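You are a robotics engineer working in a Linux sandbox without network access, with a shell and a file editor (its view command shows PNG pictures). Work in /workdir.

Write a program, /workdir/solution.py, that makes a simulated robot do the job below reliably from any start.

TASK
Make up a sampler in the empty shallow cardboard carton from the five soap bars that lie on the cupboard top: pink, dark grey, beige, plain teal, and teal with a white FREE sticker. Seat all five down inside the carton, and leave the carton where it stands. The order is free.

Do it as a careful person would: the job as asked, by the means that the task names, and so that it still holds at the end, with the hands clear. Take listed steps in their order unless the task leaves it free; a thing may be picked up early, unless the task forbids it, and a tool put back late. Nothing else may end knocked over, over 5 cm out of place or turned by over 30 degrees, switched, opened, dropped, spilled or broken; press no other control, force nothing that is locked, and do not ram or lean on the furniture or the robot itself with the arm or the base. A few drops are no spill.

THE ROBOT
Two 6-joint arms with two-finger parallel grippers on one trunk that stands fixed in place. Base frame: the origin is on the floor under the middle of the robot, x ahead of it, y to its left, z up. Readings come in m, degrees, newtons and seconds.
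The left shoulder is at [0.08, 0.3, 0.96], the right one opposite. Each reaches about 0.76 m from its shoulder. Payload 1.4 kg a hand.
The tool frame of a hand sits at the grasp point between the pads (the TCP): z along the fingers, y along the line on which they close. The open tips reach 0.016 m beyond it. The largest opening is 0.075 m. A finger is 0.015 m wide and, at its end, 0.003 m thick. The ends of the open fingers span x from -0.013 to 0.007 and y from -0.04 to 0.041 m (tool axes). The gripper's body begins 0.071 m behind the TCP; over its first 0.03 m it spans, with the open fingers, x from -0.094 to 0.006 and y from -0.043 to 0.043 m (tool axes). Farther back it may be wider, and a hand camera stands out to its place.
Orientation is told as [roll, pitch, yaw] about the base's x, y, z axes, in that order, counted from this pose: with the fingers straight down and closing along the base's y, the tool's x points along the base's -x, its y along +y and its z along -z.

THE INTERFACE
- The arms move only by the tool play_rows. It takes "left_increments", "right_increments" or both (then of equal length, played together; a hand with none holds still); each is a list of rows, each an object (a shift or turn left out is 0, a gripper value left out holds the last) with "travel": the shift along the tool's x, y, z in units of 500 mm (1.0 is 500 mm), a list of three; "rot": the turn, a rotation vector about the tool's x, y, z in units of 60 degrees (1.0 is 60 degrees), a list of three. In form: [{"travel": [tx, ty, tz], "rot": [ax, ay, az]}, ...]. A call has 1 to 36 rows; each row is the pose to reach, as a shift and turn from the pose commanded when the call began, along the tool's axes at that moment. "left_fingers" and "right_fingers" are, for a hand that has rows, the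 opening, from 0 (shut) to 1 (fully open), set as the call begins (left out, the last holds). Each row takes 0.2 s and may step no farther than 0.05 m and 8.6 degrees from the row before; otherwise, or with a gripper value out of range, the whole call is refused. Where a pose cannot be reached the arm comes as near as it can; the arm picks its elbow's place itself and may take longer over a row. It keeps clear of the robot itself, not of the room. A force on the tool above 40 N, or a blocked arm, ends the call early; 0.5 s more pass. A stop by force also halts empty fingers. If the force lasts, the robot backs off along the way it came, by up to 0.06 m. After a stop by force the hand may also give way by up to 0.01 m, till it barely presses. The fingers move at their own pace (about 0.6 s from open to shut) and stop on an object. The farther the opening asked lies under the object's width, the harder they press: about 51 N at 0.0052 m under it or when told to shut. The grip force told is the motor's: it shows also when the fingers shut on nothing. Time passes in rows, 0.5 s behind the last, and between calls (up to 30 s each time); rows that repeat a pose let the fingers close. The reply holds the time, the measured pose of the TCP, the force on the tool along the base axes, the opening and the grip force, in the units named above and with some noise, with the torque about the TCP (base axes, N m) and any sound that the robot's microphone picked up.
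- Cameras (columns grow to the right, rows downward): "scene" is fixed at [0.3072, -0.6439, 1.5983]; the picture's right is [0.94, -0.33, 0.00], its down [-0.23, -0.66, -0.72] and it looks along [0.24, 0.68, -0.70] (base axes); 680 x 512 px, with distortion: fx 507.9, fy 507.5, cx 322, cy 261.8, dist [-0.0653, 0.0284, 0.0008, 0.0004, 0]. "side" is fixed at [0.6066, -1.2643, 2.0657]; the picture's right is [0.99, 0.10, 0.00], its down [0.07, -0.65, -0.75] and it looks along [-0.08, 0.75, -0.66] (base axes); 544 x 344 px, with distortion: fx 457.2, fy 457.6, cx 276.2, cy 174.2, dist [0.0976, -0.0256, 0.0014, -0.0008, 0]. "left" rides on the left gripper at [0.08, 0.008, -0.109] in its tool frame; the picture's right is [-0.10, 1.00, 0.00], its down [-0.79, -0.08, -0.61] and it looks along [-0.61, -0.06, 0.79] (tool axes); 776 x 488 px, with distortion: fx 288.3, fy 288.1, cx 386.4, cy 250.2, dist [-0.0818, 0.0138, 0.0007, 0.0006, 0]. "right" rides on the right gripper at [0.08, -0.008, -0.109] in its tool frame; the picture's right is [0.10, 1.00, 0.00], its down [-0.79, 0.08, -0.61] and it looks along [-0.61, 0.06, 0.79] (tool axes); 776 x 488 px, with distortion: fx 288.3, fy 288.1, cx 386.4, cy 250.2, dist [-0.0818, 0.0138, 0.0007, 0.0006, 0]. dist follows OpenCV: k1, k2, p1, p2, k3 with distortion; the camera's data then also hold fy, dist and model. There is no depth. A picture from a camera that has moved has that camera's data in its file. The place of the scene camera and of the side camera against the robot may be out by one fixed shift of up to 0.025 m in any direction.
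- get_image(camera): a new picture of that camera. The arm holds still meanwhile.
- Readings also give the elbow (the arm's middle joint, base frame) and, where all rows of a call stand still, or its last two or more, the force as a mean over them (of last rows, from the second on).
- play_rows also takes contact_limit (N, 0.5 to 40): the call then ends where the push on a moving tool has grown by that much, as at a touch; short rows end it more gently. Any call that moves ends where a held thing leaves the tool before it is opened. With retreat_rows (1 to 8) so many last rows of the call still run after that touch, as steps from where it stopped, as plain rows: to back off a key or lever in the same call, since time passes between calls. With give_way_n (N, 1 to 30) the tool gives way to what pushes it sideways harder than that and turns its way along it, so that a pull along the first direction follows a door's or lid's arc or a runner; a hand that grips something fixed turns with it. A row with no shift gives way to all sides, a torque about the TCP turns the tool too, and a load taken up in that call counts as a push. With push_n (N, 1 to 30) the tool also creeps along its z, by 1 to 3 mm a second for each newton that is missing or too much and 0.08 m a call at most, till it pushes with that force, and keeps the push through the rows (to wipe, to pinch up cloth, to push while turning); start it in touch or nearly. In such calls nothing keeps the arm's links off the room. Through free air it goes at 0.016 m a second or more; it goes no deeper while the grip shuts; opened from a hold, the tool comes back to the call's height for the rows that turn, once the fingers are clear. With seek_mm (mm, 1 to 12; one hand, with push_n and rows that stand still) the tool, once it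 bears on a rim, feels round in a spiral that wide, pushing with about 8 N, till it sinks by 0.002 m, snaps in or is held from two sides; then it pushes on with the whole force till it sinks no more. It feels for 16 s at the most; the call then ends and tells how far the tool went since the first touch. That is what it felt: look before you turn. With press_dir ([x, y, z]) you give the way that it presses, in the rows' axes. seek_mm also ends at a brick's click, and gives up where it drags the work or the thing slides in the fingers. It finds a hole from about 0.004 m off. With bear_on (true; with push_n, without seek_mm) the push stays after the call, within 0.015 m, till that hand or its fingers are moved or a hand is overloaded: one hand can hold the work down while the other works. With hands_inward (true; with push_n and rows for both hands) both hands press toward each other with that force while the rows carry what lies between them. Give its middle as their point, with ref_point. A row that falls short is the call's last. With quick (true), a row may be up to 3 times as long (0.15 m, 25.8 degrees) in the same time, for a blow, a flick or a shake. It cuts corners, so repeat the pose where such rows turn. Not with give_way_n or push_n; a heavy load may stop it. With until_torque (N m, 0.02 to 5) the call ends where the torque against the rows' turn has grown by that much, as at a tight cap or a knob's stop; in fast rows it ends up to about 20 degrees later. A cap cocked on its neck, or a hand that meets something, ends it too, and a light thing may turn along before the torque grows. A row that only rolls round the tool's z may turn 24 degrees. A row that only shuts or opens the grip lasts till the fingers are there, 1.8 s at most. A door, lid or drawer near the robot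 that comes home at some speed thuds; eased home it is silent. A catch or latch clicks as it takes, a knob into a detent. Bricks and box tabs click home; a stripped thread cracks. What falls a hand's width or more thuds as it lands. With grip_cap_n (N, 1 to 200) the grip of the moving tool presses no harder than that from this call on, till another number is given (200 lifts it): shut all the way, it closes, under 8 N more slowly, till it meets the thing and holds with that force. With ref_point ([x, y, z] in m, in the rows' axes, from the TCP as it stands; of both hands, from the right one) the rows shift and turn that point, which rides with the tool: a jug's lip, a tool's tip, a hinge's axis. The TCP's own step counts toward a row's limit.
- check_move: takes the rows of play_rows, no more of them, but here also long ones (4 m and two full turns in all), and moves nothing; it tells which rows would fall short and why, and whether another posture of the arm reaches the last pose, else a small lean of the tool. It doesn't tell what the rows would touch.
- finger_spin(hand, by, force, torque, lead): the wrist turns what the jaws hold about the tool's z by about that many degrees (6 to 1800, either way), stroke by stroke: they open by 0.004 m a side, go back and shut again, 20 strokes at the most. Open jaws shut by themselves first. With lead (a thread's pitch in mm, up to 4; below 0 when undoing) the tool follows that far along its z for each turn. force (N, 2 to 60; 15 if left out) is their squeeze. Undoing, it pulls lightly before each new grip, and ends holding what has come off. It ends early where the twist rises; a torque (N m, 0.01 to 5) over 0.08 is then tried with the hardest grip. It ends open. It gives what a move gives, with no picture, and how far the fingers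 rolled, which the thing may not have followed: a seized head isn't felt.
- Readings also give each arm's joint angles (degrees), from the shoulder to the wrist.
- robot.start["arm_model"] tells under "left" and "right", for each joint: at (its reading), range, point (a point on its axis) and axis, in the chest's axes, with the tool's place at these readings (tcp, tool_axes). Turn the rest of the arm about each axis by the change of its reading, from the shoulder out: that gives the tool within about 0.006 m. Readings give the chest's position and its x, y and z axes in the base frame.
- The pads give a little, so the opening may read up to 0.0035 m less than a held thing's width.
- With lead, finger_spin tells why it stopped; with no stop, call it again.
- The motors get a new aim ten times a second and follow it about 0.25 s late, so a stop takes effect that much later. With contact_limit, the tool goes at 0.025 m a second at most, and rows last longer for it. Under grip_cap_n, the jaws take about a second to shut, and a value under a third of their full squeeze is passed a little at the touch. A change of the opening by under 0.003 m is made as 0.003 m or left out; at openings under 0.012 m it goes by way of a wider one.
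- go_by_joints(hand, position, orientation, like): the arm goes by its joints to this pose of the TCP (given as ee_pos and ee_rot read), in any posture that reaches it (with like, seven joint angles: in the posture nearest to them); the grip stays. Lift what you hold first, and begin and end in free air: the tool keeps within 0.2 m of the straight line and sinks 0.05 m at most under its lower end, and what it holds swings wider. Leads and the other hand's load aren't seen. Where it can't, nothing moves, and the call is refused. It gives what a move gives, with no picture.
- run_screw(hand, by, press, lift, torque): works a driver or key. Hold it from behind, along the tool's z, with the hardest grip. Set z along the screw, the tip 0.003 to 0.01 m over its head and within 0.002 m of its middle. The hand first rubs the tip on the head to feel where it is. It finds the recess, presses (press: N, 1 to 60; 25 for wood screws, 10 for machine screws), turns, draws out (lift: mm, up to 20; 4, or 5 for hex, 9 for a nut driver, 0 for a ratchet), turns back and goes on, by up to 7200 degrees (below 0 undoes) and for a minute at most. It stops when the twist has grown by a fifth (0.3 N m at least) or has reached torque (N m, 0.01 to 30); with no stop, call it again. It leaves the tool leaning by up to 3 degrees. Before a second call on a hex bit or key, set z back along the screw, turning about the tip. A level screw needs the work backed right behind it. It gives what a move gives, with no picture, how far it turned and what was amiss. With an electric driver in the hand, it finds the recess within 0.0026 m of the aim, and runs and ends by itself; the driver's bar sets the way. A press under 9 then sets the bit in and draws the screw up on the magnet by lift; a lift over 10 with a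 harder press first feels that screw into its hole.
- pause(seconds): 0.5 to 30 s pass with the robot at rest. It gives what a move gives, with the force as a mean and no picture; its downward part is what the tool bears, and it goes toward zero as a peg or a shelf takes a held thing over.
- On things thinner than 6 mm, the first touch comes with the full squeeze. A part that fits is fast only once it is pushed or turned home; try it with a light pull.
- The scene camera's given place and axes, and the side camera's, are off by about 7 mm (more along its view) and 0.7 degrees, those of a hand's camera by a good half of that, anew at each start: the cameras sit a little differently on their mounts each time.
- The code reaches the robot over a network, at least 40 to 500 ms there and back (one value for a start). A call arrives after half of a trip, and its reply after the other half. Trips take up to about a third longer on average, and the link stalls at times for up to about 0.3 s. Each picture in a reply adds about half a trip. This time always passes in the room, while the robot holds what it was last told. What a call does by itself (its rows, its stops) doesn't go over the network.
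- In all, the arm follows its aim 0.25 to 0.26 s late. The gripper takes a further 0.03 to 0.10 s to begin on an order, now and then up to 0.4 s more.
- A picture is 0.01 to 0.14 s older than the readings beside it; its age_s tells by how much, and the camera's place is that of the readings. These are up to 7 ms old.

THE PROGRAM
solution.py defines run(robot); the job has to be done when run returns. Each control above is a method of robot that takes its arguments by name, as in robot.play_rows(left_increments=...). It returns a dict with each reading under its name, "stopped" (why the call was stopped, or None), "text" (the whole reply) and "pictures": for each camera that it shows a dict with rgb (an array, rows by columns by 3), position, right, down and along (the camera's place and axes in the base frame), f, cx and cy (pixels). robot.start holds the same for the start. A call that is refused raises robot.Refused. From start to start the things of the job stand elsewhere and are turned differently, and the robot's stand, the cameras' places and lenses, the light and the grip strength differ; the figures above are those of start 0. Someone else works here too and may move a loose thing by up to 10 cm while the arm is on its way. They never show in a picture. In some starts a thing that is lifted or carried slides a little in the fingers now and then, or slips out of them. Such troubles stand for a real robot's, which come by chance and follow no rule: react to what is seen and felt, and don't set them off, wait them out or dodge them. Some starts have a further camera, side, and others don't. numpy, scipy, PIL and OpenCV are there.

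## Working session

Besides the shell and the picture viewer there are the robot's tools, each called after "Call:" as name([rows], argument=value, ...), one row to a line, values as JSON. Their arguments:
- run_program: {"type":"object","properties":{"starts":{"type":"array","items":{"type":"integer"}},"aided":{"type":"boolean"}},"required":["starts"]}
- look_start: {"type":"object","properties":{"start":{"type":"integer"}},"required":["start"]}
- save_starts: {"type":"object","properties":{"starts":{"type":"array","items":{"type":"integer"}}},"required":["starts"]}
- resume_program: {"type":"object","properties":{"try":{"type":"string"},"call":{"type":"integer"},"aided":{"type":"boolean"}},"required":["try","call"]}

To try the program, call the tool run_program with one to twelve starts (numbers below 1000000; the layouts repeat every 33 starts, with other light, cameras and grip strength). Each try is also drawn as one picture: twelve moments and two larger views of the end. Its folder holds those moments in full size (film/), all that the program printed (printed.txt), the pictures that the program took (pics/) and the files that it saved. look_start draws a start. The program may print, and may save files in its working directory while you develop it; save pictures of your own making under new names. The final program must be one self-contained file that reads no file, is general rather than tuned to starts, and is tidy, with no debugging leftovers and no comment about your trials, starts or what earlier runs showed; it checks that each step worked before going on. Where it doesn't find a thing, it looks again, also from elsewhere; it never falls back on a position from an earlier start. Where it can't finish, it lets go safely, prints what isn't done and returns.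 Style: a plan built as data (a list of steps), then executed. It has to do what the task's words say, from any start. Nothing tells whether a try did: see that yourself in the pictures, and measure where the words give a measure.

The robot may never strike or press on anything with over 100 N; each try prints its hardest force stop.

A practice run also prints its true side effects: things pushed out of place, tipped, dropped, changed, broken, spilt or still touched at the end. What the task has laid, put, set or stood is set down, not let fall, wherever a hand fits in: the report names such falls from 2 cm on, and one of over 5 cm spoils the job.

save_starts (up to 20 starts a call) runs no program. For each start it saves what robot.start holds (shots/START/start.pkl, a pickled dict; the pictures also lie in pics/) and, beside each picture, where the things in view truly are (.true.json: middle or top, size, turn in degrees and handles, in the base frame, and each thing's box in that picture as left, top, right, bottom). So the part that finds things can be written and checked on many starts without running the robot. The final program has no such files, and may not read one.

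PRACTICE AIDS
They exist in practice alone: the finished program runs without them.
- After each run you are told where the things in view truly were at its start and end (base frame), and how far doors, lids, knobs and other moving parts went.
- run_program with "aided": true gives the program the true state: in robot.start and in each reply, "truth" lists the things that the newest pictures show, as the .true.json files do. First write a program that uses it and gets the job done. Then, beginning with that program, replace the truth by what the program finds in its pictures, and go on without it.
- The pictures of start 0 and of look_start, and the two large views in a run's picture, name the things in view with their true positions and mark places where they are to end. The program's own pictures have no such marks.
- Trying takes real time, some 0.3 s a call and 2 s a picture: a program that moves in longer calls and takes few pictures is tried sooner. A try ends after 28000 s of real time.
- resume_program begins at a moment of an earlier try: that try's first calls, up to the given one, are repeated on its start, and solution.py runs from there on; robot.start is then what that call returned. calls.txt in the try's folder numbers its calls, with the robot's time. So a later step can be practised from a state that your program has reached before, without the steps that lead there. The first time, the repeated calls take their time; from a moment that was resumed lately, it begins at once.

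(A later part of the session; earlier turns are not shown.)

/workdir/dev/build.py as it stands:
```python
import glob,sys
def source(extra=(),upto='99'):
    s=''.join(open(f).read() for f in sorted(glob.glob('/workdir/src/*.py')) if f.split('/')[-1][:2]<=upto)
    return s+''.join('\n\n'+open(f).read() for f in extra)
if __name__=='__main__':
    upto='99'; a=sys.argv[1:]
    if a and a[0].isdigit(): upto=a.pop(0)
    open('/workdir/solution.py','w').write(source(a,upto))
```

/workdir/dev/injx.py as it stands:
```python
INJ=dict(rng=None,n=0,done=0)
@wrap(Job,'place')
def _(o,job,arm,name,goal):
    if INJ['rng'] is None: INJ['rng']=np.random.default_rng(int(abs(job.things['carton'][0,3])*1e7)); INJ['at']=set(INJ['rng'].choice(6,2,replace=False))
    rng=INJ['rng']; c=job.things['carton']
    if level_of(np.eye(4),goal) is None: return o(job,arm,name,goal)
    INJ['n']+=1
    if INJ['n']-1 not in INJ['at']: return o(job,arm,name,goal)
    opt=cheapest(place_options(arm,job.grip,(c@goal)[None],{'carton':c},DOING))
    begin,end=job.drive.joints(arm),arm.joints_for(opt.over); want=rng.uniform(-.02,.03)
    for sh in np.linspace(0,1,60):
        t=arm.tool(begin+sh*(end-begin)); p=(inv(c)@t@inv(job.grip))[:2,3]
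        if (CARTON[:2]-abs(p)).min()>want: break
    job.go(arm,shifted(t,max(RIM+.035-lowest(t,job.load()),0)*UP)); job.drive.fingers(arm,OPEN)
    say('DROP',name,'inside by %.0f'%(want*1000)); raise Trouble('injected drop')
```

Call:
run_program(starts=[18], aided=true)

```text
start 18: the program ran to its end; ended at 358 s after 175 calls; force stops 0; side effects: none; picture: runs/023_start18/film.png
truly, at the start (base frame, m): soap bar middle [0.47, 0.17, 0.87], turned 0.0 degrees; soap carton middle [0.514, -0.018, 0.891], turned -93.0 degrees; soap bar middle [0.516, -0.392, 0.87], turned 140.0 degrees; soap bar middle [0.447, 0.263, 0.87], turned 171.0 degrees; soap bar middle [0.673, 0.111, 0.87], turned -48.0 degrees; stickered soap bar middle [0.463, -0.242, 0.87], turned -115.0 degrees; right cupboard door middle [0.381, -0.474, 0.67], turned to 0.0 degrees (shut 0.0, open 108.0); kitchen scale middle [0.55, -0.56, 0.869], turned -90.0 degrees; left cupboard door middle [0.381, 0.074, 0.67], turned to 0.0 degrees (shut 0.0, open 108.0); kitchen scale tare button middle [0.464, -0.615, 0.879], slid to -0.0 (shut 0.0, open 0.002); rubber stamp middle [0.752, -0.4, 0.899], turned -90.0 degrees
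truly, at the end (base frame, m): soap bar middle [0.509, -0.08, 0.895], turned -18.0 degrees; soap carton middle [0.514, -0.018, 0.891], turned -93.0 degrees; soap bar middle [0.504, -0.101, 0.874], turned 178.0 degrees; soap bar middle [0.521, -0.019, 0.874], turned 177.0 degrees; soap bar middle [0.523, 0.02, 0.895], turned -2.0 degrees; stickered soap bar middle [0.527, 0.067, 0.874], turned 177.0 degrees; kitchen scale tare button middle [0.464, -0.615, 0.879], slid to -0.0 (shut 0.0, open 0.002); kitchen scale middle [0.55, -0.56, 0.869], turned -90.0 degrees; right cupboard door middle [0.381, -0.474, 0.67], turned to 0.0 degrees (shut 0.0, open 108.0)
truly, parts that move: right cupboard door turns from 0 (shut) to 108 (open) degrees: 0 at the start, 0 to 0 on the way, 0 at the end; left cupboard door turns from 0 (shut) to 108 (open) degrees: 0 at the start, 0 to 0 on the way, 0 at the end; kitchen scale tare button slides from 0 (shut) to 2 (open) mm: -0 at the start, -0 to -0 on the way, -0 at the end
All five bars are seated in the carton.
```

```bash
cd /workdir; sed -n '/STEP #116/,$p' runs/023_start18/log.txt | cut -c1-200; cd dev; python3 build.py logx.py injx.py
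```

```text
(no output)
```

```bash
cd /workdir; grep -v '^  \(down\|up\|release\)' runs/023_start18/log.txt | cut -c1-200 | tail -32
```

```text
  look #56 c1.1 p1.6 b1.3 s+ wob 1.5
  done True (85,-8,-15|90) carton (513,-21,890|87)
STEP #56 t=137 c:bei:L(37,0)>0(0,-7,90)
  look #60 c2.2 p0.7 b1.0 wob 1.1
  look #63 c1.4 b0.9 p0.5 wob 0.9
  look #71 c1.0 s1.4 wob 1.6 held None
  look #75 c1.4 s1.7 wob 1.6 held None
  look #85 c1.0 s1.1 b+ wob 1.8
  done True (-0,-7,-15|90) carton (513,-21,890|87)
STEP #85 t=190 c:dar:R(26,0)>0(-82,7,90)
  look #89 d1.6 wob 1.8
  look #92 d0.7 wob 1.0
  look #100 c0.9 s2.2 b1.7 wob 1.7 held [-0.   0.1  0.1] [-1.2 -0.  -0.3]
  look #104 c1.3 s1.6 b1.4 wob 1.5 held [ 0.2 -0.1  0.1] [0.1 0.  0. ]
  look #115 c0.8 s1.8 b1.1 d+ wob 1.2
  done True (-84,8,-14|91) carton (513,-21,890|87)
STEP #115 t=251 c:pla:L(46,35)>1(37,-7,90)
  look #119 t1.8 c1.2 d1.7 wob 2.5
  look #123 t1.5 c1.6 wob 1.8
  look #133 c0.5 p1.5 s1.6 b2.7 wob 1.2 held None
  look #137 c0.9 wob 1.4 held None
  look #146 c0.5 p1.0 s3.5 d2.6 t+ wob 0.5
  done True (38,-8,5|-90) carton (513,-21,890|87)
STEP #146 t=307 c:pin:L(37,18)>1(-62,-0,75)
  look #148 c1.0 t1.7 p1.4 wob 1.6
  look #151 c1.0 p1.0 wob 1.8
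  look #159 c2.3 d1.6 t1.7 wob 1.7 held None
  look #163 c1.9 t1.4 wob 1.9 held None
  look #172 c1.0 t0.6 p+ wob 1.4
  done True (-63,3,6|-106) carton (513,-21,890|87)
PLAN #172 0s 
END #175 t=359
```

Call:
run_program(starts=[12,14,35,41], aided=true)

```text
start 12: the program ran to its end; ended at 709 s after 327 calls; force stops 0; side effects: stock oat was dropped, not set down; picture: runs/024_start12/film.png
truly, at the start (base frame, m): soap bar middle [0.439, 0.201, 0.87], turned 162.0 degrees; soap carton middle [0.564, 0.012, 0.891], turned 169.0 degrees; soap bar middle [0.546, -0.308, 0.87], turned 100.0 degrees; soap bar middle [0.456, 0.338, 0.87], turned 56.0 degrees; soap bar middle [0.63, 0.202, 0.87], turned -50.0 degrees; stickered soap bar middle [0.457, -0.184, 0.87], turned -172.0 degrees; right cupboard door middle [0.381, -0.424, 0.67], turned to 0.0 degrees (shut 0.0, open 108.0); kitchen scale middle [0.55, -0.51, 0.869], turned -90.0 degrees; kitchen scale tare button middle [0.464, -0.565, 0.879], slid to -0.0 (shut 0.0, open 0.002); left cupboard door middle [0.381, 0.124, 0.67], turned to 0.0 degrees (shut 0.0, open 108.0); rubber stamp middle [0.752, -0.35, 0.899], turned -90.0 degrees
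truly, at the end (base frame, m): soap bar middle [0.496, 0.027, 0.895], turned 94.0 degrees; soap carton middle [0.564, 0.014, 0.891], turned 169.0 degrees; soap bar middle [0.642, 0.0, 0.874], turned -99.0 degrees; soap bar middle [0.575, 0.002, 0.874], turned -99.0 degrees; soap bar middle [0.623, 0.002, 0.895], turned -11.0 degrees; stickered soap bar middle [0.494, 0.03, 0.874], turned -86.0 degrees; kitchen scale tare button middle [0.464, -0.565, 0.879], slid to -0.0 (shut 0.0, open 0.002); kitchen scale middle [0.55, -0.51, 0.869], turned -90.0 degrees; right cupboard door middle [0.381, -0.424, 0.67], turned to 0.0 degrees (shut 0.0, open 108.0)
truly, parts that move: right cupboard door turns from 0 (shut) to 108 (open) degrees: 0 at the start, 0 to 0 on the way, 0 at the end; kitchen scale tare button slides from 0 (shut) to 2 (open) mm: -0 at the start, -0 to -0 on the way, -0 at the end; left cupboard door turns from 0 (shut) to 108 (open) degrees: 0 at the start, 0 to 0 on the way, 0 at the end
Planning anew: injected drop.
Planning anew: injected drop.
Planning anew: the left arm was stopped: stopped in row 3 (left hand): the held thing left the tool; the commanded pose is now the measured one.
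Planning anew: the left arm was stopped: stopped in row 3 (left hand): the held thing left the tool; the commanded pose is now the measured one.
All five bars are seated in the carton.

start 14: the program ran to its end; ended at 692 s after 320 calls; force stops 0; side effects: none; picture: runs/024_start14/film.png
truly, at the start (base frame, m): soap bar middle [0.536, 0.222, 0.87], turned 71.0 degrees; soap carton middle [0.5, 0.01, 0.891], turned -90.0 degrees; soap bar middle [0.521, -0.318, 0.87], turned 4.0 degrees; soap bar middle [0.557, 0.343, 0.87], turned 179.0 degrees; soap bar middle [0.665, 0.165, 0.87], turned 84.0 degrees; stickered soap bar middle [0.468, -0.211, 0.87], turned -154.0 degrees; right cupboard door middle [0.381, -0.424, 0.67], turned to 0.0 degrees (shut 0.0, open 108.0); kitchen scale middle [0.55, -0.51, 0.869], turned -90.0 degrees; left cupboard door middle [0.381, 0.124, 0.67], turned to 0.0 degrees (shut 0.0, open 108.0); rubber stamp middle [0.752, -0.35, 0.899], turned -90.0 degrees
truly, at the end (base frame, m): soap bar middle [0.511, -0.072, 0.874], turned -1.0 degrees; soap carton middle [0.499, 0.01, 0.891], turned -90.0 degrees; soap bar middle [0.508, 0.011, 0.874], turned 0.0 degrees; soap bar middle [0.506, 0.094, 0.874], turned 179.0 degrees; soap bar middle [0.506, 0.064, 0.895], turned 90.0 degrees; stickered soap bar middle [0.498, -0.052, 0.895], turned -166.0 degrees; kitchen scale tare button middle [0.464, -0.565, 0.879], slid to -0.0 (shut 0.0, open 0.002); kitchen scale middle [0.55, -0.51, 0.869], turned -90.0 degrees; right cupboard door middle [0.381, -0.424, 0.67], turned to 0.0 degrees (shut 0.0, open 108.0)
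truly, parts that move: right cupboard door turns from 0 (shut) to 108 (open) degrees: 0 at the start, 0 to 0 on the way, 0 at the end; left cupboard door turns from 0 (shut) to 108 (open) degrees: 0 at the start, 0 to 0 on the way, 0 at the end; kitchen scale tare button slides from 0 (shut) to 2 (open) mm: -0 at the start, -0 to -0 on the way, -0 at the end
Planning anew: injected drop.
Planning anew: injected drop.
All five bars are seated in the carton.

start 35: the program ran to its end; ended at 940 s after 418 calls; force stops 0; side effects: none; picture: runs/024_start35/film.png
truly, at the start (base frame, m): soap bar middle [0.443, 0.165, 0.87], turned 160.0 degrees; soap carton middle [0.45, -0.04, 0.891], turned -90.0 degrees; soap bar middle [0.485, -0.386, 0.87], turned -95.0 degrees; soap bar middle [0.438, 0.267, 0.87], turned 3.0 degrees; soap bar middle [0.672, 0.14, 0.87], turned 59.0 degrees; stickered soap bar middle [0.389, -0.237, 0.87], turned 166.0 degrees; right cupboard door middle [0.331, -0.474, 0.67], turned to 0.0 degrees (shut 0.0, open 108.0); left cupboard door middle [0.331, 0.074, 0.67], turned to 0.0 degrees (shut 0.0, open 108.0); kitchen scale middle [0.5, -0.56, 0.869], turned -90.0 degrees; kitchen scale tare button middle [0.414, -0.615, 0.879], slid to -0.0 (shut 0.0, open 0.002); rubber stamp middle [0.702, -0.4, 0.899], turned -90.0 degrees
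truly, at the end (base frame, m): soap bar middle [0.45, -0.125, 0.874], turned 180.0 degrees; soap carton middle [0.45, -0.04, 0.891], turned -90.0 degrees; soap bar middle [0.46, -0.039, 0.874], turned 0.0 degrees; soap bar middle [0.456, 0.043, 0.874], turned -1.0 degrees; soap bar middle [0.459, 0.015, 0.895], turned 0.0 degrees; stickered soap bar middle [0.466, -0.096, 0.895], turned -90.0 degrees; kitchen scale tare button middle [0.414, -0.615, 0.879], slid to -0.0 (shut 0.0, open 0.002); kitchen scale middle [0.5, -0.56, 0.869], turned -90.0 degrees; right cupboard door middle [0.331, -0.474, 0.67], turned to 0.0 degrees (shut 0.0, open 108.0)
truly, parts that move: right cupboard door turns from 0 (shut) to 108 (open) degrees: 0 at the start, 0 to 0 on the way, 0 at the end; left cupboard door turns from 0 (shut) to 108 (open) degrees: 0 at the start, 0 to 0 on the way, 0 at the end; kitchen scale tare button slides from 0 (shut) to 2 (open) mm: -0 at the start, -0 to -0 on the way, -0 at the end
Planning anew: injected drop.
Planning anew: injected drop.
Planning anew: the right arm was stopped: stopped in row 5 (right hand): the held thing left the tool; the commanded pose is now the measured one.
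Not seated in the carton: beige.

start 41: the program ran to its end; ended at 564 s after 308 calls; force stops 0; side effects: none; picture: runs/024_start41/film.png
truly, at the start (base frame, m): soap bar middle [0.497, 0.145, 0.87], turned -5.0 degrees; soap carton middle [0.5, -0.04, 0.891], turned -90.0 degrees; soap bar middle [0.459, -0.397, 0.87], turned 38.0 degrees; soap bar middle [0.446, 0.28, 0.87], turned -19.0 degrees; soap bar middle [0.657, 0.07, 0.87], turned 124.0 degrees; stickered soap bar middle [0.508, -0.25, 0.87], turned 72.0 degrees; right cupboard door middle [0.381, -0.474, 0.67], turned to 0.0 degrees (shut 0.0, open 108.0); kitchen scale middle [0.55, -0.56, 0.869], turned -90.0 degrees; left cupboard door middle [0.381, 0.074, 0.67], turned to 0.0 degrees (shut 0.0, open 108.0); rubber stamp middle [0.752, -0.4, 0.899], turned -90.0 degrees
truly, at the end (base frame, m): soap bar middle [0.508, -0.004, 0.895], turned 0.0 degrees; soap carton middle [0.5, -0.04, 0.891], turned -90.0 degrees; soap bar middle [0.51, -0.122, 0.874], turned -1.0 degrees; soap bar middle [0.508, 0.041, 0.874], turned 0.0 degrees; soap bar middle [0.508, -0.088, 0.895], turned 179.0 degrees; stickered soap bar middle [0.509, -0.04, 0.874], turned 0.0 degrees; kitchen scale tare button middle [0.464, -0.615, 0.879], slid to -0.0 (shut 0.0, open 0.002); kitchen scale middle [0.55, -0.56, 0.869], turned -90.0 degrees; right cupboard door middle [0.381, -0.474, 0.67], turned to 0.0 degrees (shut 0.0, open 108.0)
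truly, parts that move: right cupboard door turns from 0 (shut) to 108 (open) degrees: 0 at the start, 0 to 0 on the way, 0 at the end; left cupboard door turns from 0 (shut) to 108 (open) degrees: 0 at the start, 0 to 0 on the way, 0 at the end; kitchen scale tare button slides from 0 (shut) to 2 (open) mm: -0 at the start, -0 to -0 on the way, -0 at the end
Planning anew: injected drop.
Planning anew: injected drop.
All five bars are seated in the carton.
```

```bash
cd /workdir; for r in runs/024*; do echo == $r; grep -E 'STEP|DROP|HUNT|SURVEY|TROUBLE|END|Error|PLAN.*s $' $r/log.txt | sed -E 's/^(SURVEY #[0-9]+ [0-9]+s) [a-z -]* ([a-z]\()/\1 \2/' | cut -c1-220; done
```

```text
== runs/024_start12
SURVEY #28 52s c(559,10,890|169) t(625,200,870|-50) s(452,-186,870|-172) p(435,199,870|162) d(541,-310,871|100) b(451,336,871|56)
STEP #28 t=125 c:sti:R(46,18)>0(-82,-7,90)
DROP stickered teal inside by -7
  TROUBLE #45 Trouble injected drop w 0.0750
SURVEY #72 28s t(626,200,871|-50) c(560,13,890|169) s(567,-141,870|-118) d(542,-309,871|100) b(452,336,871|56) p(435,200,870|162)
STEP #72 t=249 c:dar:R(37,18)>0(-70,-0,90)
STEP #101 t=301 c:pin:L(37,0)>0(-6,7,90)
DROP pink inside by -5
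  TROUBLE #116 Trouble injected drop w 0.0745
SURVEY #143 25s t(625,200,870|-50) d(636,-1,874|-99) s(566,-141,870|-118) c(559,12,890|169) p(530,162,870|130) b(451,336,871|56)
STEP #143 t=409 c:bei:L(26,0)>0(-6,7,90)
  TROUBLE #166 Trouble the left arm was stopped: stopped in row 3 (left hand): the held thing left the tool; the commanded pose is no w 0.0000
HUNT beige [537.4  16.7 897. ] 73s ('back', np.float64(0.92), '(572,1,873|-100)')
SURVEY #193 95s t(624,200,870|-50) d(637,-1,874|-98) s(566,-141,870|-118) c(559,12,890|169) p(530,162,870|130) b(570,0,874|-99)
STEP #193 t=613 c:sti:R(46,0)>0(74,0,105)
STEP #222 t=671 c:pin:L(46,0)>1(-57,-17,180)
  TROUBLE #235 Trouble the left arm was stopped: stopped in row 3 (left hand): the held thing left the tool; the commanded pose is no w 0.0000
SURVEY #264 23s c(559,12,890|169) t(625,200,870|-50) d(637,-2,874|-98) p(524,164,870|131) s(489,27,874|-86) b(570,-0,874|-99)
STEP #264 t=767 c:pla:L(46,0)>1(-57,0,180)
STEP #294 t=824 c:pin:L(26,0)>1(71,0,105)
PLAN #325 1s 
END #327 t=871
== runs/024_start14
SURVEY #28 44s t(654,168,870|84) c(489,12,890|90) p(525,225,871|71) s(457,-209,871|-154) b(545,347,871|179) d(510,-315,871|4)
STEP #28 t=128 c:pin:L(26,0)>0(-82,-7,90)
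STEP #60 t=206 c:dar:R(37,0)>0(0,-7,90)
STEP #90 t=259 c:bei:L(26,0)>0(82,-7,90)
STEP #119 t=304 c:sti:R(37,0)>1(-62,0,105)
DROP stickered teal inside by 6
  TROUBLE #134 Trouble injected drop w 0.0745
SURVEY #161 24s c(489,13,890|90) t(653,169,870|84) s(478,-74,896|170) b(495,96,874|-180) d(497,13,875|1) p(502,-70,874|0)
STEP #161 t=409 c:sti:L(26,35)>T(267,-83,130)
STEP #192 t=481 c:sti:L(37,0)>1(62,0,75)
DROP stickered teal inside by -20
  TROUBLE #207 Trouble injected drop w 0.0745
HUNT stickered teal [536.8 162.7 897. ] 73s ('back', np.float64(0.94), '(523,222,872|-172 tilt8)')
SURVEY #234 104s t(652,167,870|84) c(486,12,890|90) b(494,95,874|180) p(499,-71,875|-0) d(495,12,874|0) s(523,221,870|-173)
STEP #234 t=651 c:sti:L(46,0)>1(-62,0,105)
STEP #263 t=713 s:pla:L([34,36],[-48,35])>T(180,-136,20)
STEP #287 t=750 c:pla:L(46,0)>1(47,-8,0)
PLAN #318 0s 
END #320 t=800
== runs/024_start35
SURVEY #28 53s t(675,149,870|59) c(455,-33,889|91) p(446,173,871|161) d(493,-378,871|-94) s(396,-231,871|166) b(440,275,871|3)
STEP #28 t=130 c:pin:L(37,0)>0(0,-7,90)
DROP pink inside by -14
  TROUBLE #43 Trouble injected drop w 0.0744
HUNT pink [462.3 112.9 897. ] 65s ('back', np.float64(0.91), '(471,169,869|170)')
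SURVEY #70 91s t(675,152,870|59) c(455,-31,889|91) d(494,-376,871|-94) s(397,-229,871|166) b(439,277,871|4) p(471,170,870|170)
STEP #70 t=315 c:dar:R(37,0)>0(0,-7,90)
STEP #101 t=377 c:bei:L(26,0)>0(82,-7,90)
STEP #130 t=429 c:pin:L(26,0)>0(-82,0,90)
STEP #158 t=478 c:sti:R(0,0)>1(-52,0,15)
DROP stickered teal inside by -3
  TROUBLE #172 Trouble injected drop w 0.0750
SURVEY #199 36s t(676,154,870|59) c(456,-29,889|91) d(466,-28,874|1) b(461,54,874|-0) s(422,-206,870|169) p(457,-114,874|-179)
STEP #199 t=580 s:pla:L([16,-32],[-77,45])>T(231,-160,126)
STEP #225 t=631 s:pla:L([32,51],[-23,-18])>T(199,-145,133)
STEP #246 t=690 c:pla:L(37,35)>1(56,-7,90)
STEP #277 t=752 s:sti:R([60,8],[-58,11])>T(-174,93,89)
STEP #298 t=791 c:sti:R(37,18)>1(-57,-17,0)
  TROUBLE #311 Trouble the right arm was stopped: stopped in row 5 (right hand): the held thing left the tool; the commanded pose is  w 0.0000
SURVEY #338 22s c(456,-30,889|91) t(464,24,895|1) s(363,-205,871|-175) d(466,-29,874|1) p(457,-116,874|-179) b(461,52,874|-0)
STEP #338 t=869 c:sti:R(46,18)>1(-57,-17,180)
PLAN #368 2s 
SURVEY #394 21s c(458,-31,889|91) t(466,24,895|1) s(474,-87,895|-90) d(468,-30,874|1) p(459,-116,874|-179)
SURVEY #416 37s t(465,24,895|1) c(457,-31,889|91) s(474,-87,895|-90) d(468,-29,874|1) p(459,-116,874|-179)
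PLAN #416 0s 
END #418 t=1093
== runs/024_start41
SURVEY #28 52s t(652,66,870|124) c(494,-43,890|90) p(492,142,871|-5) s(501,-254,870|72) b(441,277,871|-19) d(451,-400,871|38)
STEP #28 t=135 c:sti:R(26,0)>0(82,-7,90)
DROP stickered teal inside by 12
  TROUBLE #42 Trouble injected drop w 0.0749
SURVEY #69 33s t(652,66,870|124) c(494,-44,890|90) p(492,141,870|-5) s(488,-112,874|23) b(441,277,871|-19) d(451,-400,871|38)
STEP #69 t=267 c:sti:R(14,0)>T(-196,-47,90)
STEP #96 t=311 c:bei:L(37,0)>0(82,-7,90)
STEP #126 t=357 c:sti:R(14,0)>0(-76,-7,90)
DROP stickered teal inside by -3
  TROUBLE #142 Trouble injected drop w 0.0749
HUNT stickered teal [ 532.4 -168.7  897. ] 71s ('back', np.float64(0.95), '(531,-245,869|-0)')
SURVEY #169 94s t(652,66,870|124) p(492,142,870|-5) c(494,-43,889|90) s(531,-245,871|-0) b(503,38,874|0) d(451,-400,871|38)
STEP #169 t=531 c:sti:R(46,0)>0(-0,-7,90)
STEP #198 t=580 c:dar:R(26,0)>0(-82,-7,90)
STEP #228 t=623 c:pin:L(46,35)>1(37,-7,90)
STEP #256 t=666 s:pla:L([40,-42],[-1,29])>T(133,-149,43)
STEP #277 t=693 c:pla:L(46,35)>1(-47,-7,90)
PLAN #305 0s 
END #308 t=744
```

```bash
cd /workdir; ls; wc -l src/*; cat src/70_job.py
```

```text
dev
pics
runs
shots
solution.py
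src
start0
view
  201 src/10_geometry.py
  405 src/20_vision.py
  278 src/30_world.py
  251 src/40_reach.py
  334 src/50_plan.py
  105 src/60_motion.py
  315 src/70_job.py
 1889 total


# --------------------------------------------------------------------------------------- job

# Poses of the left hand (x, y, z, heading, lean); the right hand's are their mirror images.
PARK = (0.30, 0.40, 1.10, 10, 35)
SURVEY = ((0.42, 0.30, 1.06, 0, 25), (0.40, 0.33, 0.99, 25, 8), (0.46, 0.29, 1.00, -45, 25),
          (0.58, 0.24, 1.03, 0, 35), (0.50, 0.14, 1.02, 15, 35), (0.44, 0.14, 1.06, -35, 25))
SEARCH = ((0.36, 0.26, 1.04, 0, 5), (0.55, 0.36, 1.03, 10, 30), (0.62, 0.30, 1.02, -10, 42),
          (0.56, 0.08, 1.03, -25, 38), (0.42, 0.04, 1.03, -40, 12))
# Small departures from a planned place that may make setting down easier.
NUDGES = lattice(*[np.arange(-2, 3) * 0.003] * 2, np.radians([-3, 0, 3]))


def posture(arm, x, y, z, heading, lean):
    return hand_pose((x, y * arm.side, z), np.radians(heading) * arm.side, np.radians(lean))


def feasible(option, what):
    if np.isinf(option.cost):
        raise Outdated(f"there is no way to {what}")
    return option


class Job:
    """Executes steps, and checks by sight and by feel that each has worked."""

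    def __init__(self, robot):
        self.drive = Driver(robot)
        self.world = World([Arm(name, robot.start) for name in ("left", "right")])
        self.things = {}                      # as last seen, and as the arm that saw them has to take them
        self.held, self.grip = None, None     # the bar last taken, and while it is held the tool in its frame
        self.out = set(self.world.arms)       # the arms that are not parked
        self.slipped = set()                  # the bars that have been taken up and not set down since

    # Getting about

    def load(self):
        """The points that ride with the working hand."""
        hand = hand_points(OPEN)
        return hand if self.grip is None else np.vstack([hand, put(inv(self.grip), BAR_POINTS)])

    def ceiling(self):
        return max([RIM, *(top_of(name, pose) for name, pose in self.world.poses().items() if name != "carton")])

    def rise(self, arm):
        """Lift the hand until it is clear of everything."""
        for _ in range(3):
            tool = self.drive.tool(arm)
            lack = self.ceiling() + 0.014 - lowest(tool, self.load())
            if lack > 0.004:
                self.drive.line(arm, hover(arm, tool[None], lack * UP, 0)[0][0])

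    def go(self, arm, pose):
        for other in self.out - {arm}:
            self.park(other)
        self.out.add(arm)
        self.rise(arm)
        self.drive.swing(arm, pose, self.load(), self.ceiling())

    def park(self, arm):
        self.rise(arm)
        self.drive.swing(arm, posture(arm, *PARK), self.load(), self.ceiling())
        self.out.discard(arm)

    def over(self, arm, option):
        """Come to rest over the place of an option."""
        if differ(self.drive.tool(arm), option.over, 0.025, 12):
            self.go(arm, option.over)
        self.drive.settle(arm, option.over, 0.003, 1)

    def down(self, arm, option, shares):
        self.drive.stages(arm, option.over, option.tool, shares)
        if self.drive.settle(arm, option.tool) > 0.008:
            raise Trouble(f"the {arm.name} hand did not get down to its place")

    def up(self, arm, option):
        self.drive.stages(arm, option.tool, option.over, (0.4, 1))
        self.rise(arm)

    # Looking

    def survey(self):
        """Look over the whole top with both hands, and from more places if something is missing."""
        views = []
        for tour in (SURVEY, SEARCH):
            for arm in self.world.arms:
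                closer = [pose for point in self.world.astray.values() for pose in vantages(arm, point)]
                for pose in [posture(arm, *pose) for pose in tour] + closer * (tour is SEARCH):
                    self.go(arm, shifted(pose, max(RIM + 0.045 - lowest(pose, self.load()), 0) * UP))
                    views.append(self.drive.view(arm))
            self.world.survey(views)
            if len(self.world.stays) > len(NAMES) and not self.world.astray:
                break

    def look(self, arm, search=False):
        """Take a picture from where the hand is; tells which things it shows."""
        reader, hiding = Reader(self.drive.view(arm)), []
        if self.grip is not None:
            grip = reader.fit_held(self.world.faces[self.held], self.grip)
            self.grip = self.grip if grip is None else grip
            hiding = [(arm.tool(reader.view.joints) @ inv(self.grip), BAR + 0.003)]
        shown = self.world.observe(reader, search, hiding)
        self.things = self.world.seen_from(reader.view)
        return shown

    def viewpoints(self, arm, name):
        """Pairs (arm, pose) from which to look at a thing; the other arm's help where little shows to this one."""
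        def hidden(viewer, tool):
            label = put(pose, lattice(*np.linspace(-LABEL_HALF, LABEL_HALF, 5).T, [BAR[2]]))
            return in_sight((tool @ viewer.mount)[:3, 3], label, self.world.solids([name])).mean() < 0.5

        pose, viewers = self.world.stays[name].pose, self.world.arms if self.grip is None else [arm]
        pairs = [(viewer, shifted(tool, max(self.ceiling() + 0.025 - lowest(tool, self.load()), 0) * UP))
                 for viewer in viewers for tool in vantages(viewer, pose[:3, 3])]
        return sorted(pairs, key=lambda pair: (name != "carton" and hidden(*pair), pair[0] is not arm))

    def find(self, arm, *names, from_here=True):
        """See things from where the hand is, or else from elsewhere."""
        shown = self.look(arm, search=self.grip is None) if from_here else set()
        for name in names:
            for viewer, pose in self.viewpoints(arm, name):
                if name not in shown:
                    self.go(viewer, pose)
                    shown |= self.look(viewer, search=self.grip is None)
            if name not in shown:
                raise Trouble(f"the {name} is not where it was")
        return self.things[names[0]]

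    def others(self, *names):
        return {name: pose for name, pose in self.things.items() if name not in names}

    # Steps

    def do(self, step):
        """Execute a step; tells whether the things now lie as the plan has foreseen."""
        before = self.things = self.world.flattened()
        try:
            {"carry": self.carry, "shove": self.shove}[step.action](step)
        except Trouble as trouble:
            if not isinstance(trouble, Outdated):
                self.world.lose(step.name, self.drive.tool(step.arm))
            raise
        after = self.world.flattened()
        foreseen = {**before, step.name: after["carton"] @ step.goal}
        return foreseen.keys() == after.keys() and not any(differ(after[name], foreseen[name], 0.004, 4) for name in after)

    def carry(self, step):
        """Take a bar to its goal; if that fails with the bar still in hand, put it back."""
        arm, name = step.arm, step.name
        origin, bar = self.approach(arm, name, step.how)
        try:
            self.take(arm, name, origin, bar)
            self.place(arm, name, step.goal)
        except Trouble:
            if self.holds(arm):
                self.rise(arm)
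                self.over(arm, origin)
                self.down(arm, origin, (0.3, 0.6, 0.85, 1))
                self.release(arm, name, origin, bar)
            raise

    def holds(self, arm):
        return self.grip is not None and abs(self.drive.width(arm) - 2 * BAR[1]) < 0.005

    def approach(self, arm, name, grip):
        """Bring the open fingers down round a bar; tells by which option, and where the bar lies."""
        def aim():
            return feasible(pick_option(arm, grip, self.things[name], self.others(name), DOING), f"take the {name} bar")

        self.over(arm, aim())
        for again in range(4):
            bar, option = self.find(arm, name), aim()
            self.over(arm, option)
            self.drive.stages(arm, option.over, option.tool, (0.3, 0.5))
            shown = self.look(arm, search=True)
            if (name in shown or again) and not differ(self.things[name], bar, 0.008, 6):
                break
            self.rise(arm)
        else:
            raise Trouble(f"the {name} bar keeps moving")
        change = aligned(self.things[name], bar) @ inv(bar)
        option = Option(option.cost, change @ option.tool, change @ option.over)
        self.down(arm, option, (0.55, 0.85, 1))
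        return option, change @ bar

    def take(self, arm, name, option, bar):
        self.drive.fingers(arm, 0)
        self.held, self.grip = name, gripped(inv(bar) @ self.drive.tool(arm))
        if not self.holds(arm):
            raise Trouble(f"the fingers did not close on the {name} bar")
        del self.world.stays[name], self.things[name]
        self.slipped.add(name)
        self.up(arm, option)

    def place(self, arm, name, goal):
        """Set the held bar down at a goal in the carton's frame."""
        def slot():
            return self.things["carton"] @ goal

        def aim():
            slots = slot() @ rigid(np.outer(NUDGES[:, 2], UP), NUDGES * (1, 1, 0))
            departure = ((NUDGES / (0.005, 0.005, 0.07)) ** 2).sum(1)
            options = place_options(arm, self.grip, slots, self.things, DOING, FINE_SLANTS)
            return feasible(cheapest(options, departure), f"set the {name} bar down")

        self.over(arm, aim())
        for _ in range(3):
            if in_carton(np.eye(4), goal):
                self.find(arm, "carton")
            else:
                self.look(arm)
            aimed, grip, option = slot(), self.grip, aim()
            self.over(arm, option)
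            self.drive.stages(arm, option.over, option.tool, (0.15, 0.35))
            self.look(arm)
            if not self.holds(arm):
                raise Trouble(f"the {name} bar has slipped out")
            if not differ(slot(), aimed, 0.005, 3) and not differ(inv(self.grip), inv(grip), 0.004, 4):
                break
            self.rise(arm)
        change = slot() @ inv(aimed)
        option = Option(option.cost, change @ option.tool, change @ option.over)
        self.down(arm, option, (0.45, 0.7, 0.9, 1))
        self.release(arm, name, option, aimed)
        self.find(arm, name)

    def release(self, arm, name, option, slot):
        bar = self.drive.tool(arm) @ inv(self.grip)
        self.drive.fingers(arm, RELEASE)
        self.grip = None
        self.world.stays[name] = Stay(name, flat(*bar[:2, 3], slot[2, 3], yaw_of(bar)))
        self.world.astray.pop(name, None)
        self.slipped.discard(name)
        self.up(arm, option)
        self.drive.fingers(arm, OPEN, 1)

    def shove(self, step):
        """Slide a bar with the shut fingers."""
        def check():
            if differ(self.things[name], planned, 0.008, 6):
                raise Outdated(f"the {name} bar has moved")

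        arm, name, stroke = step.arm, step.name, step.how
        planned, names = self.things[name], [name, "carton"][:1 + in_carton(np.eye(4), step.goal)]
        bar = self.find(arm, *names, from_here=False)
        check()
        row = self.world.packed() if in_carton(self.things["carton"], bar) and not stroke.drag else [name]
        begin, end = stroke_options(arm, bar, stroke, self.others(*row), DOING)
        feasible(begin, f"shove the {name} bar")
        self.drive.fingers(arm, 0, 1)
        self.over(arm, begin)
        self.look(arm, search=True)
        check()
        self.down(arm, begin, (0.3, 0.6, 0.85, 1))
        if stroke.drag:
            self.drive.drag(arm, end.tool)
            self.rise(arm)
        else:
            count = 1 + int(gap(begin.tool, end.tool) / 0.016)
            self.drive.stages(arm, begin.tool, end.tool, np.arange(1, count + 1) / count)
            self.drive.settle(arm, end.tool, 0.003, 1)
            self.up(arm, end)
        self.drive.fingers(arm, OPEN, 1)
        self.world.stays[name] = Stay(name, aligned(self.things["carton"] @ step.goal, bar))
        if not differ(self.find(arm, *names, from_here=False), bar, np.linalg.norm(stroke.travel) / 4, 5):
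            raise Outdated(f"the {name} bar did not slide")

    def let_go(self):
        """Open the hands where they are, and take them out of the way."""
        self.grip = None
        for arm, _ in itertools.product(list(self.out), range(3)):
            with contextlib.suppress(Trouble):
                if arm in self.out:
                    if 0.01 < self.drive.width(arm) < RELEASE - 0.003:
                        self.drive.fingers(arm, RELEASE)
                    self.park(arm)
                    self.drive.fingers(arm, OPEN, 1)

    def undone(self):
        """The bars that are not known to lie seated in the carton."""
        poses = self.world.poses()
        return [name for name in NAMES
                if name not in poses or "carton" not in poses or level_of(poses["carton"], poses[name]) is None]


def gripped(tool):
    """The tool in the frame of a bar, once the closing fingers have centred and squared that."""
    squared = rigid(np.cross(tool[:3, 1], (0, np.sign(tool[1, 1]), 0))) @ tool
    squared[:3, 3] = tool[:3, 3] * (1, 0, 1)
    return squared


def run(robot):
    job, failures, lost = Job(robot), [], True
    for _ in range(60):
        step = None
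        try:
            if lost:
                job.survey()
            plan = Planner(job.world, failures, job.slipped).plan() if "carton" in job.world.stays else []
            if not plan and (lost or not job.undone()) or len(failures) > 12:
                break
            lost = not plan
            for step in plan:
                if not job.do(step):
                    break
        except Trouble as trouble:
            print(f"Planning anew: {trouble}.")
            failures += [step] if step else []
            lost = not isinstance(trouble, Outdated)
            job.let_go()
    job.let_go()
    undone = job.undone()
    print(f"Not seated in the carton: {', '.join(undone)}." if undone else "All five bars are seated in the carton.")
```

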